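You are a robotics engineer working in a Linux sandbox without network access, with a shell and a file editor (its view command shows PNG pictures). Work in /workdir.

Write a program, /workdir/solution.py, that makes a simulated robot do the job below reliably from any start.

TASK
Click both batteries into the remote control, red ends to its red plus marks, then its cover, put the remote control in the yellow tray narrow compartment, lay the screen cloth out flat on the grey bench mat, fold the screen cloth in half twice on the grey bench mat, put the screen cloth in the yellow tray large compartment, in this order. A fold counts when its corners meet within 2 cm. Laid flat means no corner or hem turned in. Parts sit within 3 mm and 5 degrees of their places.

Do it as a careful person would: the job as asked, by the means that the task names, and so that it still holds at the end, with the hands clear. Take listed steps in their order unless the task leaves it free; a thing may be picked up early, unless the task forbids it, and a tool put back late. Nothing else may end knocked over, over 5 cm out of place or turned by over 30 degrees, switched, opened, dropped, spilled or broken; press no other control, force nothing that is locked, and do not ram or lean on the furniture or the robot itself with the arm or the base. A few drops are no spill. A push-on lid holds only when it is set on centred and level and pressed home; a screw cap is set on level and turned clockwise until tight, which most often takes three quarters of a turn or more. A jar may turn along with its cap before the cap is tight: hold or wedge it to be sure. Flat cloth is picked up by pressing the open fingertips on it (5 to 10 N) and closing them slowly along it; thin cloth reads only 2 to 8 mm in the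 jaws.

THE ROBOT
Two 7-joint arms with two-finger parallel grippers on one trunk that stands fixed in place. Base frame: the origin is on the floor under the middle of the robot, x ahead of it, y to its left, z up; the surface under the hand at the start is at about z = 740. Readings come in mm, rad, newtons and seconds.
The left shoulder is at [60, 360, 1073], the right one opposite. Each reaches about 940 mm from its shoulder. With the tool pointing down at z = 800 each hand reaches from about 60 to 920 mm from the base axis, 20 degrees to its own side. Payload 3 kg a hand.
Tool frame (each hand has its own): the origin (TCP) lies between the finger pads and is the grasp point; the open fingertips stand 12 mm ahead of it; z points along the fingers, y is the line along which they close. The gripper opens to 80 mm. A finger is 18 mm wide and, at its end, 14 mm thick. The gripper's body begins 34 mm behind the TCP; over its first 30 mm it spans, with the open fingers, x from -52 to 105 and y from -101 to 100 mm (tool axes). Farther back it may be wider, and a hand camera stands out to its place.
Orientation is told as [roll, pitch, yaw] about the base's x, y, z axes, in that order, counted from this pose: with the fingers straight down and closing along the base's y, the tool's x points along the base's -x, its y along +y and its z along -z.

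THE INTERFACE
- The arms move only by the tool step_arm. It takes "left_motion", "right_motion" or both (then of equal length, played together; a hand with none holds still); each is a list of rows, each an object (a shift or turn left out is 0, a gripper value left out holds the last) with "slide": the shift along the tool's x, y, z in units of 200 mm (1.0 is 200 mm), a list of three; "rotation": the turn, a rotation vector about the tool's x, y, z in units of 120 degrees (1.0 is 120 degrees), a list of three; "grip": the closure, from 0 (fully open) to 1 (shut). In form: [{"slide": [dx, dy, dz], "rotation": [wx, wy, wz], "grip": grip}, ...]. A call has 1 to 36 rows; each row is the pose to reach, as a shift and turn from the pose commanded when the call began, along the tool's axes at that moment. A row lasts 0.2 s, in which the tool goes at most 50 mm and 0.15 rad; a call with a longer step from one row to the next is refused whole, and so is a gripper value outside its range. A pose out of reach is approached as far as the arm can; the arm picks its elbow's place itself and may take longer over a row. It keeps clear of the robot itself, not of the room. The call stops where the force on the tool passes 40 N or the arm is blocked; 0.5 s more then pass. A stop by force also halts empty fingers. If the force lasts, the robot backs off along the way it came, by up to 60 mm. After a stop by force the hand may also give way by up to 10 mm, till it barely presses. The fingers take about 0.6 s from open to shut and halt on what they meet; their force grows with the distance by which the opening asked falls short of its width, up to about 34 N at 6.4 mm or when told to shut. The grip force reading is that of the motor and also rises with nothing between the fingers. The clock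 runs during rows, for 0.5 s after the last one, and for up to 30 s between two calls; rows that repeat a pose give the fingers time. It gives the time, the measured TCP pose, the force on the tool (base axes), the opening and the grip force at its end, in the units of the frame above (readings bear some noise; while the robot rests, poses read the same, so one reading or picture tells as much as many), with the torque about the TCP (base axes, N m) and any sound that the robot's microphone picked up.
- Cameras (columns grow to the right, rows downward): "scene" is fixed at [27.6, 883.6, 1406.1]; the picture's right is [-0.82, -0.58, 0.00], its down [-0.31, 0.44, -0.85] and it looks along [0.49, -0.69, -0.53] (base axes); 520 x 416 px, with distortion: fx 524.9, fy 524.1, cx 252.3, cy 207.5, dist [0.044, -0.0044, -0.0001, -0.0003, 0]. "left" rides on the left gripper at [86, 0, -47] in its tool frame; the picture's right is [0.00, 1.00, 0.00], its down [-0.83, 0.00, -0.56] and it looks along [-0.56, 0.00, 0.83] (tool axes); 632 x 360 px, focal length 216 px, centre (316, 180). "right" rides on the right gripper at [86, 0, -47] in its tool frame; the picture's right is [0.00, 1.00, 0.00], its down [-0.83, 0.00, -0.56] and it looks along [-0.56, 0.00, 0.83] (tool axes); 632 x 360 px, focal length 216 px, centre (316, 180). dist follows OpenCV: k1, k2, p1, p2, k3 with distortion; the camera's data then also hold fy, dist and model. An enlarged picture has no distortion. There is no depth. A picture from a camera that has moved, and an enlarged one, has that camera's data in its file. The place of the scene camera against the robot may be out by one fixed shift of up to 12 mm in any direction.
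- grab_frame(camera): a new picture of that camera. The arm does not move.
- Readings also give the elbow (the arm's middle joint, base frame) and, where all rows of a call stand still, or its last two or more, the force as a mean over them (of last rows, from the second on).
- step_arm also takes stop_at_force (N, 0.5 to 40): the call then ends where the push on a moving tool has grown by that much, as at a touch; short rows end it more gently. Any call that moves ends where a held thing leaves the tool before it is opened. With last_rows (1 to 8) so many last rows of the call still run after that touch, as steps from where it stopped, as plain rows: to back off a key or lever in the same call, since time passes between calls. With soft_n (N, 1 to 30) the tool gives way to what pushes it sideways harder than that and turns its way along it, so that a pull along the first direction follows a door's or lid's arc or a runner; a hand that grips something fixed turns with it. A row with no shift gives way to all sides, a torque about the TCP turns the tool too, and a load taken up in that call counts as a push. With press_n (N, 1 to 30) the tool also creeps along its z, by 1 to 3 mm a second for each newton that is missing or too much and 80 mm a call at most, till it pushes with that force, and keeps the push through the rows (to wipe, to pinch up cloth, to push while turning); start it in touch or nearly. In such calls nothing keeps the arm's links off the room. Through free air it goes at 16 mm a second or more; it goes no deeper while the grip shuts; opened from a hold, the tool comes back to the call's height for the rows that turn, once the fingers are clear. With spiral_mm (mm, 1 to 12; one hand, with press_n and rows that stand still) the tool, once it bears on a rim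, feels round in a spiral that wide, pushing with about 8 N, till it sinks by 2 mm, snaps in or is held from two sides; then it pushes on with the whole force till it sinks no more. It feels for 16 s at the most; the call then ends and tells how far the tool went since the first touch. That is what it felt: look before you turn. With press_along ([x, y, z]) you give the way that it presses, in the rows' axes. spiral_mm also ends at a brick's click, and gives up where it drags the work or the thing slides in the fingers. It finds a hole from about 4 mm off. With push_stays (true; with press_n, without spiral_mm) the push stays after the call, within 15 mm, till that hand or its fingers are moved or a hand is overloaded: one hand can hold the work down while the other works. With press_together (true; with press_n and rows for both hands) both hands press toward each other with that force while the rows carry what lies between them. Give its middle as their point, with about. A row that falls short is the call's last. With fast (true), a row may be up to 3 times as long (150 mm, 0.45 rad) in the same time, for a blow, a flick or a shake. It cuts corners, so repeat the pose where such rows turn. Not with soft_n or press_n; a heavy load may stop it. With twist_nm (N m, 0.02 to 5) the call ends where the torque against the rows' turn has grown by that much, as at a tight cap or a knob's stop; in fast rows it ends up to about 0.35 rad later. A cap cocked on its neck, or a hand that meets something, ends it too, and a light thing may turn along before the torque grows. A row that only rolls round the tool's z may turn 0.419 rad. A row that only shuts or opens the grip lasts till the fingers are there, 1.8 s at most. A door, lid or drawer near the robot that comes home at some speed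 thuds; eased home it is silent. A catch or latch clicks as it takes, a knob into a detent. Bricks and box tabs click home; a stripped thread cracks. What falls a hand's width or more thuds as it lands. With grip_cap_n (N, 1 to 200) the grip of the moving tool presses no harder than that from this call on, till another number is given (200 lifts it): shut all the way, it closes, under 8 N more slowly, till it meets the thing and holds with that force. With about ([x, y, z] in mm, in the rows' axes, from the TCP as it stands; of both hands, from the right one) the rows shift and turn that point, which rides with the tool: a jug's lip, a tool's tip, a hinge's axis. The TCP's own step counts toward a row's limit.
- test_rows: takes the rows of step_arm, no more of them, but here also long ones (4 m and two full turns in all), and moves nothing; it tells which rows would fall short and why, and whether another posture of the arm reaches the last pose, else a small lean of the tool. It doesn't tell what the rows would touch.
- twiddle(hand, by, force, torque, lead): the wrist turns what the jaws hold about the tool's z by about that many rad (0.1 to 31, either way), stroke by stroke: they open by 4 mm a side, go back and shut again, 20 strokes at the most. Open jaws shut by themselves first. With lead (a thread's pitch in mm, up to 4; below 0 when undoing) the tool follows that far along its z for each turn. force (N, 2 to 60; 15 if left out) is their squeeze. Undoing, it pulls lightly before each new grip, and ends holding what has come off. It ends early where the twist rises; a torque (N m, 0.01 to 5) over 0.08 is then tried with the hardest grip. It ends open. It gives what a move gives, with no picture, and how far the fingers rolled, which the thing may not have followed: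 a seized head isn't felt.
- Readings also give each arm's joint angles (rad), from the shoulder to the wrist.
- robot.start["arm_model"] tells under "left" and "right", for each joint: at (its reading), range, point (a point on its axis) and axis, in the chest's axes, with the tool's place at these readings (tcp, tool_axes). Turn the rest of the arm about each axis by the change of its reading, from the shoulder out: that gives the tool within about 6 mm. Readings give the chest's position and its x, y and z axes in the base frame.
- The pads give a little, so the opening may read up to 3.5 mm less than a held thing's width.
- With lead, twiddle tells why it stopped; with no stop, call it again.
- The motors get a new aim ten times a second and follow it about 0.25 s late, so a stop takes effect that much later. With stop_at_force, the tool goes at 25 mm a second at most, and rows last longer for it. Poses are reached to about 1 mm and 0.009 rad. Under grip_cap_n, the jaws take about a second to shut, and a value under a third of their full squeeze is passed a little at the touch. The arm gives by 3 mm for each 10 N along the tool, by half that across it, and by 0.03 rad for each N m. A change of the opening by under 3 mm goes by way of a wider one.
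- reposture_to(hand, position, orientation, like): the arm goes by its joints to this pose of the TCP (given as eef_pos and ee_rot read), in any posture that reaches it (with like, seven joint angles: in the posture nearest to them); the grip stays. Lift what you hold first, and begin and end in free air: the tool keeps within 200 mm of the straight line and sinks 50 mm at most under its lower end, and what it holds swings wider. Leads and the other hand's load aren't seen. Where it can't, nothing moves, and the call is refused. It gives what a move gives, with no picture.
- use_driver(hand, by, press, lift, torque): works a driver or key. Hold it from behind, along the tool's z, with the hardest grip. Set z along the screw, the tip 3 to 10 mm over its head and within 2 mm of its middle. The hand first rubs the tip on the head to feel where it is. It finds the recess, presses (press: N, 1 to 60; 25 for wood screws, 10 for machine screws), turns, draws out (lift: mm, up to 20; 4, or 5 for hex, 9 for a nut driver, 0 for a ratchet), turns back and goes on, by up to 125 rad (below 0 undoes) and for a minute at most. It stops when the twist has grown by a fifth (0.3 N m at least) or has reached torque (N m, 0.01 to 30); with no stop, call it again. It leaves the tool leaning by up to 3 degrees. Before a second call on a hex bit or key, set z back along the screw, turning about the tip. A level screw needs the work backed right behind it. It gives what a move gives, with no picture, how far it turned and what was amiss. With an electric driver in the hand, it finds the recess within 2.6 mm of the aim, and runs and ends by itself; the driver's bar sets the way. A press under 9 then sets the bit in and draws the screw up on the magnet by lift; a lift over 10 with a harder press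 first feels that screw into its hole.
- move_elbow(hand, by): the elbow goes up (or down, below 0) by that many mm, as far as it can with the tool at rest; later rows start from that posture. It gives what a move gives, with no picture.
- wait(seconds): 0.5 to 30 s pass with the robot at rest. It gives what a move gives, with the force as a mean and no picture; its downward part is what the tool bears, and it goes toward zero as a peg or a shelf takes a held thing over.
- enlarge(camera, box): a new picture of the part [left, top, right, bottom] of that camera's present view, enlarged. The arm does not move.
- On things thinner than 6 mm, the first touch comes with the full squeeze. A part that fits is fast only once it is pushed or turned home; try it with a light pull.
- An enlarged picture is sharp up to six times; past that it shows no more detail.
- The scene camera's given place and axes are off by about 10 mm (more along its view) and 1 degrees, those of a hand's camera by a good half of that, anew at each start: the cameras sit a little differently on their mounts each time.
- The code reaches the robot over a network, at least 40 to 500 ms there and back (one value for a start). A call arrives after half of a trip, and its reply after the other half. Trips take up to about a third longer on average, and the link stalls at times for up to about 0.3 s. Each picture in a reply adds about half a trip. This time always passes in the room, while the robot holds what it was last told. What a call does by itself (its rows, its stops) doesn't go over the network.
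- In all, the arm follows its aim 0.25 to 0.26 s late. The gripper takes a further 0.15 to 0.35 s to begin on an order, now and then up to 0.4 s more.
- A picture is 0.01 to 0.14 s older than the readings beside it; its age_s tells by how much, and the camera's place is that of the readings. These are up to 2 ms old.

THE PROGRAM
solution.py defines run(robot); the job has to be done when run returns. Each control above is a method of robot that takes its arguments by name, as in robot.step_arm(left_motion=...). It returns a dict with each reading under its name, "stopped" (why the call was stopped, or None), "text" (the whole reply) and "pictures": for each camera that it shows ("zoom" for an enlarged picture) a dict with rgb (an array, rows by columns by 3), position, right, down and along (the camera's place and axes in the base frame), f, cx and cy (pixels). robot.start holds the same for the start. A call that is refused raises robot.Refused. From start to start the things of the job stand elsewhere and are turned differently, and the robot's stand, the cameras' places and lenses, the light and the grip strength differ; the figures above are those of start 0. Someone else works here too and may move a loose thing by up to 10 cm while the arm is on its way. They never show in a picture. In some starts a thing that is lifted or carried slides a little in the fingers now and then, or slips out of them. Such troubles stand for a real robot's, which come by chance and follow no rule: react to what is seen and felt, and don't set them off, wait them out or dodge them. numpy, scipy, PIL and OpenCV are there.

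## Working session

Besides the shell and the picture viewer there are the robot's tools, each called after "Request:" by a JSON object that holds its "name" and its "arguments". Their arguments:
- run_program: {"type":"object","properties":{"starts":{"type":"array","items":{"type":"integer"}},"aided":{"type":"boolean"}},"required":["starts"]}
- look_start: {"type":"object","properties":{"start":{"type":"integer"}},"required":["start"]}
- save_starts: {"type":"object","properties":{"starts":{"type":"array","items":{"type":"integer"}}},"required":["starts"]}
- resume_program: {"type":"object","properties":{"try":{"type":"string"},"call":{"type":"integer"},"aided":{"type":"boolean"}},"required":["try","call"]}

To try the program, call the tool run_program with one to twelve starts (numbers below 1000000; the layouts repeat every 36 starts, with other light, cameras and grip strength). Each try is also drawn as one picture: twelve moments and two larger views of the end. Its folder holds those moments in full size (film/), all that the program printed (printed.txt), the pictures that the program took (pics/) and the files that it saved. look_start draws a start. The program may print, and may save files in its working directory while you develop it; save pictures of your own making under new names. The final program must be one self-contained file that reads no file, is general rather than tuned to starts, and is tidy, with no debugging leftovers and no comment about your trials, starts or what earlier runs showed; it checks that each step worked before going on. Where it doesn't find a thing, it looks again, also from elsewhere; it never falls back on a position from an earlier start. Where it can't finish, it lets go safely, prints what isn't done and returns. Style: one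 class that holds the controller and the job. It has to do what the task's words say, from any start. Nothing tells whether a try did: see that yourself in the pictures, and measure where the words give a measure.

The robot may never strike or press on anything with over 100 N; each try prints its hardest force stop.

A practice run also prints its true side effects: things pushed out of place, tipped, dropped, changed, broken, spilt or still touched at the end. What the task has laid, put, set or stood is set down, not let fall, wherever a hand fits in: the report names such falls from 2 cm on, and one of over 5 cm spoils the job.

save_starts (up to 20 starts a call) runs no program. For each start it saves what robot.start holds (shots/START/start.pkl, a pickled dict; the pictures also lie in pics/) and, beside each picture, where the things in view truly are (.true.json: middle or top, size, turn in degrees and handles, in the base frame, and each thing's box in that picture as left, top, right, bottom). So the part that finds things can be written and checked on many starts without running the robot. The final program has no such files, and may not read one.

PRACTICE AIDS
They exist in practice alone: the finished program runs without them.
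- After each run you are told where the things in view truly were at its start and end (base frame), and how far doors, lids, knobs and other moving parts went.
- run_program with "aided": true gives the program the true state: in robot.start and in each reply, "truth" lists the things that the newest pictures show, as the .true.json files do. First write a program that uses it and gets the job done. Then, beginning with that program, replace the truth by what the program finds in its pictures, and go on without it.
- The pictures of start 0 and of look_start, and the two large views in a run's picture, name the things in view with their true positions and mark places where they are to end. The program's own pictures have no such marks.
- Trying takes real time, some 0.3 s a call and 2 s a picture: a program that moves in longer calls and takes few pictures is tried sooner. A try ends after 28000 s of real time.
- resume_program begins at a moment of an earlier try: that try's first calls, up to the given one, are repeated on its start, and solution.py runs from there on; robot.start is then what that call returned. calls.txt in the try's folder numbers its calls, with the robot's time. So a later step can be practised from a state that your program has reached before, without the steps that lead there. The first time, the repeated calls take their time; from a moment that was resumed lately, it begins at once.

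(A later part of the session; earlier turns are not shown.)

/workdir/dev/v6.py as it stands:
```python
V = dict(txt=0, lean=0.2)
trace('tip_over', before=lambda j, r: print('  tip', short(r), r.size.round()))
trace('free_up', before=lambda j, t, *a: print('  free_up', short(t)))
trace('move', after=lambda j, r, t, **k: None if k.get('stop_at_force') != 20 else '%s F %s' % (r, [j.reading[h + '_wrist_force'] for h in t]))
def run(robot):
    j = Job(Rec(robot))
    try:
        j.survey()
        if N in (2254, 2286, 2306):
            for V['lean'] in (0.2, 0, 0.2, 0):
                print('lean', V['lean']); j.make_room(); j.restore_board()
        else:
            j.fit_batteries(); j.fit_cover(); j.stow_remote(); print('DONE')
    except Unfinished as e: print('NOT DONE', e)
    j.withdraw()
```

Request:
{"name": "run_program", "arguments": {"starts": [20,1960,2001,2254,2286], "aided": true}}

```text
start 20: the program ran to its end; ended at 161 s after 86 calls; force stops 0; side effects: none; picture: runs/070_start20/film.png
truly, at the start (base frame, mm): remote control middle [413.0, -119.0, 772.0], turned 43.0 degrees; battery middle [494.0, -134.0, 755.0], turned 32.0 degrees; battery middle [513.0, -164.0, 755.0], turned -148.0 degrees; battery cover middle [410.0, -207.0, 757.0], turned 26.0 degrees; yellow tray narrow compartment top [611.0, 450.0, 744.0], turned -71.0 degrees; screen cloth middle [447.0, 41.0, 753.0], its own corners [[360.0, -87.0, 741.0], [561.0, -40.0, 741.0], [533.0, 156.0, 744.0], [320.0, 112.0, 742.0]], 42% lying open; grey bench mat top [480.0, 111.0, 740.0], turned 0.0 degrees; yellow tray large compartment top [466.0, 399.0, 744.0], turned -71.0 degrees; yellow tray middle [508.0, 414.0, 752.0], turned -71.0 degrees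; remote board middle [431.0, -146.0, 746.0], turned -58.0 degrees; red loom middle [570.0, -436.0, 743.0]; yellow loom middle [670.0, -436.0, 743.0]; red plug middle [547.0, -518.0, 745.0], turned -85.0 degrees; pilot bulb middle [550.0, 610.0, 765.0], turned -90.0 degrees
truly, at the end (base frame, mm): remote control middle [407.0, -112.0, 763.0], turned 37.0 degrees; battery middle [494.0, -134.0, 755.0], turned 32.0 degrees; battery middle [513.0, -164.0, 755.0], turned -148.0 degrees; battery cover middle [410.0, -207.0, 757.0], turned 26.0 degrees; yellow tray narrow compartment top [611.0, 450.0, 744.0], turned -71.0 degrees; screen cloth middle [447.0, 41.0, 753.0], its own corners [[360.0, -87.0, 741.0], [561.0, -40.0, 741.0], [533.0, 156.0, 744.0], [320.0, 112.0, 742.0]], 42% lying open; grey bench mat top [480.0, 111.0, 740.0], turned 0.0 degrees; yellow tray large compartment top [466.0, 399.0, 744.0], turned -71.0 degrees; pilot bulb middle [550.0, 610.0, 765.0], turned -90.0 degrees; cartridge fuse middle [550.0, 700.0, 764.0], turned -90.0 degrees; red plug middle [547.0, -518.0, 745.0], turned -85.0 degrees; control knob middle [595.0, 610.0, 756.0], turned -40.0 degrees; control knob middle [597.0, 655.0, 756.0], turned -125.0 degrees; control knob middle [595.0, 700.0, 756.0], turned -70.0 degrees; red plug middle [593.0, -518.0, 745.0], turned -95.0 degrees; yellow tray middle [508.0, 414.0, 752.0], turned -71.0 degrees
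  return _nanquantile_unchecked(
NOT DONE the remote is not to be found

start 1960: the program ran to its end; ended at 300 s after 175 calls; force stops 0; side effects: none; picture: runs/070_start1960/film.png
truly, at the start (base frame, mm): remote control middle [453.0, -298.0, 761.0], turned -89.0 degrees; battery middle [389.0, -359.0, 755.0], turned -89.0 degrees; battery middle [353.0, -360.0, 755.0], turned 91.0 degrees; battery cover middle [370.0, -249.0, 757.0], turned -95.0 degrees; yellow tray narrow compartment top [642.0, 380.0, 744.0], turned -102.0 degrees; screen cloth middle [537.0, 122.0, 753.0], its own corners [[411.0, 29.0, 741.0], [620.0, 9.0, 741.0], [655.0, 204.0, 743.0], [439.0, 229.0, 742.0]], 43% lying open; grey bench mat top [480.0, 111.0, 740.0], turned 0.0 degrees; yellow tray large compartment top [492.0, 413.0, 744.0], turned -102.0 degrees; remote board middle [411.0, -299.0, 745.0], turned -179.0 degrees; red loom middle [570.0, -436.0, 743.0]; red plug middle [547.0, -518.0, 745.0], turned -85.0 degrees; red plug middle [593.0, -518.0, 745.0], turned -95.0 degrees; yellow tray middle [536.0, 403.0, 752.0], turned -102.0 degrees; yellow loom middle [670.0, -436.0, 743.0]; yellow plug middle [647.0, -518.0, 745.0], turned -76.0 degrees; yellow plug middle [693.0, -518.0, 745.0], turned -109.0 degrees
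truly, at the end (base frame, mm): remote control middle [642.0, 382.0, 757.0], turned 78.0 degrees; battery cover middle [632.0, 333.0, 762.0], turned 78.0 degrees; yellow tray narrow compartment top [642.0, 380.0, 744.0], turned -102.0 degrees; screen cloth middle [537.0, 122.0, 753.0], its own corners [[411.0, 29.0, 741.0], [620.0, 9.0, 741.0], [655.0, 204.0, 743.0], [439.0, 229.0, 742.0]], 43% lying open; grey bench mat top [480.0, 111.0, 740.0], turned 0.0 degrees; yellow tray large compartment top [492.0, 413.0, 744.0], turned -102.0 degrees; pilot bulb middle [550.0, 610.0, 765.0], turned -90.0 degrees; cartridge fuse middle [550.0, 700.0, 764.0], turned -90.0 degrees; red plug middle [547.0, -518.0, 745.0], turned -85.0 degrees; control knob middle [595.0, 610.0, 756.0], turned -40.0 degrees; control knob middle [597.0, 655.0, 756.0], turned -125.0 degrees; control knob middle [595.0, 700.0, 756.0], turned -70.0 degrees; red plug middle [593.0, -518.0, 745.0], turned -95.0 degrees; smoothing capacitor middle [647.0, 685.0, 778.0], turned -90.0 degrees; fuse cap middle [647.0, 620.0, 761.0], turned -90.0 degrees; fittings board middle [625.0, 655.0, 750.0], turned -90.0 degrees
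DONE

start 2001: the program ran to its end; ended at 296 s after 188 calls; force stops 0; side effects: none; picture: runs/070_start2001/film.png
truly, at the start (base frame, mm): remote control middle [400.0, -198.0, 761.0], turned -81.0 degrees; battery middle [346.0, -267.0, 755.0], turned -81.0 degrees; battery middle [310.0, -273.0, 755.0], turned 99.0 degrees; battery cover middle [311.0, -161.0, 757.0], turned -87.0 degrees; yellow tray narrow compartment top [678.0, 393.0, 744.0], turned -87.0 degrees; screen cloth middle [434.0, 139.0, 753.0], its own corners [[357.0, 2.0, 741.0], [556.0, 71.0, 741.0], [507.0, 263.0, 744.0], [299.0, 196.0, 742.0]], 43% lying open; grey bench mat top [480.0, 111.0, 740.0], turned 0.0 degrees; yellow tray large compartment top [525.0, 384.0, 744.0], turned -87.0 degrees; red loom middle [570.0, -436.0, 743.0]; yellow tray middle [569.0, 387.0, 752.0], turned -87.0 degrees; remote board middle [359.0, -204.0, 745.0], turned -171.0 degrees; red plug middle [547.0, -518.0, 745.0], turned -85.0 degrees; yellow loom middle [670.0, -436.0, 743.0]; red plug middle [593.0, -518.0, 745.0], turned -95.0 degrees; yellow plug middle [647.0, -518.0, 745.0], turned -76.0 degrees; yellow plug middle [693.0, -518.0, 745.0], turned -109.0 degrees
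truly, at the end (base frame, mm): remote control middle [679.0, 392.0, 757.0], turned 93.0 degrees; battery middle [672.0, 342.0, 760.0], turned 93.0 degrees; battery middle [690.0, 343.0, 760.0], turned 93.0 degrees; battery cover middle [681.0, 342.0, 762.0], turned 93.0 degrees; yellow tray narrow compartment top [678.0, 393.0, 744.0], turned -87.0 degrees; screen cloth middle [434.0, 139.0, 753.0], its own corners [[357.0, 2.0, 741.0], [556.0, 71.0, 741.0], [507.0, 263.0, 743.0], [299.0, 196.0, 742.0]], 43% lying open; red plug middle [547.0, -518.0, 745.0], turned -85.0 degrees; red plug middle [593.0, -518.0, 745.0], turned -95.0 degrees; fuse cap middle [647.0, 620.0, 761.0], turned -90.0 degrees; fittings board middle [625.0, 655.0, 750.0], turned -90.0 degrees; red loom middle [570.0, -436.0, 743.0]; yellow plug middle [647.0, -518.0, 745.0], turned -76.0 degrees; screening can middle [700.0, 607.0, 778.0], turned -90.0 degrees; screening can middle [700.0, 655.0, 778.0], turned -90.0 degrees; yellow tray middle [569.0, 387.0, 752.0], turned -87.0 degrees; yellow plug middle [693.0, -518.0, 745.0], turned -109.0 degrees
DONE

start 2254: the program ran to its end; ended at 466 s after 229 calls; force stops 5, the hardest at 40 N; side effects: none; picture: runs/070_start2254/film.png
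truly, at the start (base frame, mm): remote control middle [511.0, 41.0, 762.0], turned -18.0 degrees; battery middle [547.0, -39.0, 755.0], turned -19.0 degrees; battery middle [535.0, -73.0, 755.0], turned 161.0 degrees; battery cover middle [437.0, -20.0, 757.0], turned -25.0 degrees; yellow tray narrow compartment top [581.0, 542.0, 744.0], turned -76.0 degrees; screen cloth middle [487.0, 172.0, 754.0], its own corners [[381.0, 55.0, 743.0], [590.0, 77.0, 741.0], [587.0, 278.0, 744.0], [368.0, 259.0, 742.0]], 44% lying open; grey bench mat top [480.0, 210.0, 740.0], turned 0.0 degrees; yellow tray large compartment top [432.0, 504.0, 744.0], turned -76.0 degrees; remote board middle [497.0, 2.0, 745.0], turned -109.0 degrees; yellow tray middle [475.0, 515.0, 752.0], turned -76.0 degrees; red loom middle [570.0, -336.0, 743.0]; yellow loom middle [670.0, -336.0, 743.0]
truly, at the end (base frame, mm): remote control middle [489.0, -29.0, 762.0], turned 18.0 degrees; battery middle [543.0, -65.0, 755.0], turned -19.0 degrees; battery middle [532.0, -98.0, 755.0], turned 161.0 degrees; battery cover middle [468.0, -83.0, 757.0], turned 18.0 degrees; yellow tray narrow compartment top [581.0, 542.0, 744.0], turned -76.0 degrees; screen cloth middle [458.0, 70.0, 753.0], its own corners [[357.0, -79.0, 747.0], [564.0, 24.0, 769.0], [580.0, 144.0, 743.0], [363.0, 155.0, 742.0]], 41% lying open; grey bench mat top [480.0, 210.0, 740.0], turned 0.0 degrees; yellow tray large compartment top [432.0, 504.0, 744.0], turned -76.0 degrees; yellow tray middle [475.0, 515.0, 752.0], turned -76.0 degrees; pilot bulb middle [550.0, 710.0, 765.0], turned -90.0 degrees; control knob middle [595.0, 710.0, 756.0], turned -40.0 degrees; cartridge fuse middle [550.0, 800.0, 764.0], turned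 -90.0 degrees; red plug middle [547.0, -418.0, 745.0], turned -85.0 degrees; control knob middle [597.0, 755.0, 756.0], turned -125.0 degrees; fuse cap middle [647.0, 720.0, 761.0], turned -90.0 degrees; red plug middle [593.0, -418.0, 745.0], turned -95.0 degrees

start 2286: the program ran to its end; ended at 326 s after 153 calls; force stops 0; side effects: none; picture: runs/070_start2286/film.png
truly, at the start (base frame, mm): remote control middle [487.0, -90.0, 762.0], turned 73.0 degrees; battery middle [577.0, -45.0, 755.0], turned 70.0 degrees; battery middle [611.0, -58.0, 755.0], turned -110.0 degrees; battery cover middle [555.0, -155.0, 757.0], turned 64.0 degrees; yellow tray narrow compartment top [693.0, 364.0, 744.0], turned -96.0 degrees; screen cloth middle [608.0, 92.0, 754.0], its own corners [[510.0, -32.0, 749.0], [718.0, 3.0, 741.0], [701.0, 204.0, 744.0], [485.0, 171.0, 742.0]], 43% lying open; grey bench mat top [530.0, 111.0, 740.0], turned 0.0 degrees; yellow tray large compartment top [540.0, 380.0, 744.0], turned -96.0 degrees; yellow tray middle [584.0, 375.0, 752.0], turned -96.0 degrees; remote board middle [535.0, -94.0, 745.0], turned -20.0 degrees; red loom middle [620.0, -436.0, 743.0]; yellow loom middle [720.0, -436.0, 743.0]; red plug middle [597.0, -518.0, 745.0], turned -85.0 degrees; red plug middle [643.0, -518.0, 745.0], turned -95.0 degrees; yellow plug middle [697.0, -518.0, 745.0], turned -76.0 degrees; yellow plug middle [743.0, -518.0, 745.0], turned -109.0 degrees
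truly, at the end (base frame, mm): remote control middle [456.0, -151.0, 761.0], turned 78.0 degrees; battery middle [557.0, -44.0, 755.0], turned 74.0 degrees; battery middle [586.0, -79.0, 755.0], turned -110.0 degrees; battery cover middle [545.0, -154.0, 757.0], turned 69.0 degrees; yellow tray narrow compartment top [693.0, 364.0, 744.0], turned -96.0 degrees; screen cloth middle [571.0, -6.0, 757.0], its own corners [[468.0, -63.0, 749.0], [632.0, -106.0, 741.0], [703.0, 52.0, 744.0], [459.0, 82.0, 742.0]], 39% lying open; grey bench mat top [530.0, 111.0, 740.0], turned 0.0 degrees; yellow tray large compartment top [540.0, 380.0, 744.0], turned -96.0 degrees; pilot bulb middle [600.0, 610.0, 765.0], turned -90.0 degrees; cartridge fuse middle [600.0, 700.0, 764.0], turned -90.0 degrees; red plug middle [597.0, -518.0, 745.0], turned -85.0 degrees; control knob middle [645.0, 610.0, 756.0], turned -40.0 degrees; control knob middle [647.0, 655.0, 756.0], turned -125.0 degrees; control knob middle [645.0, 700.0, 756.0], turned -70.0 degrees; red plug middle [643.0, -518.0, 745.0], turned -95.0 degrees; red loom middle [620.0, -436.0, 743.0]
NOT DONE the board is not to be found
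```

```bash
cd /workdir; for n in 20 1960 2001 2254 2286; do echo; echo == $n; cat runs/070_start$n/log.txt | sed -E "s/ +see_board <//; s/> .*//; s/ +push_board/P/; s/ +HARD.*/H/; s/ +move / /; s/^ +//" | cut -c1-90 | tr '\n' '|'; done; ls runs/070_start20/pics | grep png | tail -22 | tr '\n' ' '
```

```text
== 20
#28 fit_batteries t44 r69|tip <[414, -119] 42|grasp r [ 414. -119.] 26.7 |lower 0.5 |tip <[412, -112] 38|grasp r [ 412. -112.] 40.4 FAILED |NOT DONE the remote is not to be found|#85 withdraw t158 r228|
== 1960
#29 fit_batteries t45 r70|grasp r [ 388. -358.] 13.0 |lower 0.3 |False F [[1.1, -0.5, 3.4]]  snap|press 0.0  snap|grasp r [ 354. -359.] 13.5 |carry FAILED 0.0 ['stopped in row 9 (right hand): the held thing left the tool; the comman|carry FAILED 0.0 [] |grasp r [ 352. -359.] 13.0 |carry FAILED 0.0 ['stopped in row 7 (right hand): the held thing left the tool; the comman|carry FAILED 0.0 [] |grasp r [ 355. -358.] 13.0 |lower 0.4 |False F [[0.7, -1.2, 3.6]]  snap|press -0.2  snap|#112 fit_cover t182 r259|grasp r [ 369. -249.] 45.1 |carry FAILED 0.0 ['stopped in row 9 (right hand): the held thing left the tool; the comman|carry FAILED 0.0 [] |grasp r [ 369. -250.] 45.6 |lower 10.8 |press 0.0  snap|#150 stow_remote t244 r355|grasp l [ 452. -295.] 45.8 |lower 0.0 |DONE|#173 withdraw t294 r437|
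== 2001
#28 fit_batteries t38 r63|grasp r [ 346. -268.] 12.9 |lower 0.0 |False F [[0.3, -0.8, 3.6]]  snap|press 0.0  snap|grasp l [ 311. -274.] 12.5 |lower 0.5 |True F [[-0.8, -0.8, 13.4]]  snap|press -0.5  snap|#86 fit_cover t132 r198|grasp r [ 312. -162.] 44.7 |lower 14.8 |lower 4.1 |grasp r [ 312. -161.] 44.9 |lower 11.3 |press 0.2  snap|#161 stow_remote t235 r382|grasp l [ 401. -193.] 45.6 |lower -0.8 |DONE|#186 withdraw t290 r472|NOTE 187 left hand : row 1 (row 1: the arm is stretched; short by 40.0 mm and 0.017 rad)|
== 2254
lean 0.2|#29 make_room t44 r72|[495, 0] -19|False F [[0.3, -0.3, 2.7]] |P -109 85 |[481, -26] -28|True F [[3.1, 4.3, 2.8]] |P -118 75 |[447, -97] -27|#47 restore_board t80 r179|[447, -96] -27|H|False F [[0.0, -0.9, -0.5]] |P 71 106 |[467, -15] -19|True F [[-0.9, -3.5, -0.3]] |P 71 24 |[474, 6] -19|True F [[-4.3, 1.6, 1.9]] |P -19 22 |[495, -3] -20|lean 0|#70 make_room t127 r283|[495, -3] -20|True F [[0.5, 7.0, 4.5]] |P -110 85 |[469, -84] -18|#79 restore_board t145 r350|[469, -84] -18|False F [[0.1, 0.6, 1.8]] |P 71 88 |[439, 72] -30|True F [[-0.5, -0.9, -0.7]] |P -19 76 |NOTE 104 left hand : row 7 (row 7: the arm is stretched; short by 4.0 mm and 0.017 rad)|NOTE 106 left hand : row 15 (row 15: the arm is stretched; short by 6.0 mm and 0.0 rad)|[413, -65] -18|True F [[-1.4, -2.8, 0.7]] |P 71 88 |[507, -12] -28|lean 0.2|#119 make_room t238 r519|[507, -11] -28|True F [[3.0, 4.4, 6.3]] |P -118 85 |[480, -95] -19|#128 restore_board t257 r585|[479, -95] -19|True F [[-0.3, -2.8, 0.3]] |P 71 95 |[510, -8] -20|True F [[3.9, -0.7, 0.8]] |P 161 17 |[491, -2] -19|lean 0|#146 make_room t292 r652|[491, -2] -19|True F [[1.6, 4.0, 2.0]] |P -109 85 |[465, -88] -17|#155 restore_board t310 r711|[465, -88] -17|H|False F [[0.5, -1.0, -0.4]] |P 71 93 |[443, 58] -24|True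 F [[0.6, 0.4, -0.2]] |P -19 68 |[439, 63] -22|True F [[1.1, 0.1, 0.6]] |P -19 73 |NOTE 197 left hand : row 6 (row 6: the arm is stretched; short by 5.0 mm and 0.035 rad)|NOTE 199 left hand : row 15 (row 15: the arm is stretched; short by 8.0 mm and 0.017 rad)|[476, -67] -19|H|False F [[-1.4, -1.1, -0.4]] |P 71 70 |[480, -54] -19|H|False F [[-0.3, -0.7, 0.2]] |P 71 56 |[488, -35] -19|H|False F [[-0.1, -0.7, 0.7]] |P 71 36 |[492, -25] -19|#228 withdraw t461 r934|
== 2286
NOTE 14 left hand : row 6 (row 6: the arm is stretched; short by 11.0 mm and 0.07 rad)|NOTE 17 left hand : row 15 (row 15: the arm is stretched; short by 28.0 mm and 0.035 rad)|lean 0.2|#31 make_room t59 r85|[535, -93] 70|True F [[0.7, 3.3, 14.6]] |P -110 105 |[533, -98] 70|True F [[1.6, 3.9, 2.1]] |P -110 105 |[491, -196] 69|#49 restore_board t111 r226|[491, -195] 69|False F [[0.2, -0.4, 1.8]] |P 70 111 |[509, -38] 76|True F [[-0.8, -0.6, 0.7]] |P -20 44 |NOTE 72 right hand : row 2 (row 2: the arm is stretched; short by 11.0 mm and 0.035 rad)|NOTE 74 right hand : row 14 (row 14: the arm is stretched; short by 12.0 mm and 0.017 rad)|[607, -45] 87|True F [[0.1, 0.5, -0.2]] |P -110 70 |[541, -216] 69|True F [[-2.8, -6.8, 8.2]] |P 70 113 |[572, -115] 74|True F [[0.1, 0.2, 0.6]] |P 160 42 |[575, -116] 75|True F [[-0.6, 0.6, -0.3]] |P 160 45 |[572, -115] 74|True F [[0.4, 0.2, -0.4]] |P 160 42 |NOT DONE the board is not to be found|#152 withdraw t320 r582|018_zoom.png 021_zoom.png 025_zoom.png 027_zoom.png 030_zoom.png 032_zoom.png 035_zoom.png 038_zoom.png 041_zoom.png 044_zoom.png 048_zoom.png 052_zoom.png 069_zoom.png 073_zoom.png 077_zoom.png 090_zoom.png 092_zoom.png 096_zoom.png 100_zoom.png 102_zoom.png 105_zoom.png 108_zoom.png 
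```

```bash
cd /workdir && wc -l src/*.py && cat dev/build.sh && ls dev runs | tail -60
```

```text
  179 src/a_head.py
  214 src/b_motion.py
  184 src/c_see.py
  373 src/d_remote.py
  265 src/e_cloth.py
   31 src/f_job.py
 1246 total
#!/bin/bash
# build.sh tN : experiment build; all prints go to log.txt, only lines starting with '!' are printed
cd /workdir; { cat src/*.py dev/rec.py dev/cx.py; cat <<'P'
import builtins, os
def print(*a, **k):
    s = ' '.join(str(x) for x in a); open('log.txt', 'a').write(s + '\n')
    if s.startswith(('! tray', 'DONE', 'NOT DONE', 'real', 'The job', 'Stopped')): builtins.print(s)
N = int(os.getcwd().split('start')[-1].split('/')[0]) if 'start' in os.getcwd() else 0
P
for f in "$@"; do cat dev/$f.py; done; } > solution.py; python3 -m py_compile solution.py
065_start3655
065_start3696
065_start3733
065_start3771
065_start3811
065_start3851
065_start3858
066_start3904
066_start3941
066_start3979
066_start4020
066_start4057
066_start4095
066_start4135
066_start4175
066_start4182
066_start4215
066_start4254
066_start4295
067_start4344
067_start4381
067_start4419
067_start4459
067_start4499
067_start4506
067_start4539
067_start4578
067_start4619
067_start4660
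067_start4697
067_start4735
068_start4783
068_start4823
068_start4830
068_start4863
068_start4902
068_start4943
068_start4984
068_start5021
068_start5059
068_start5100
068_start5137
068_start5175
069_start5187
069_start5226
069_start5267
069_start5308
069_start5345
069_start5383
069_start5424
069_start5461
069_start5499
069_start5539
069_start5579
069_start5586
070_start1960
070_start20
070_start2001
070_start2254
070_start2286
```

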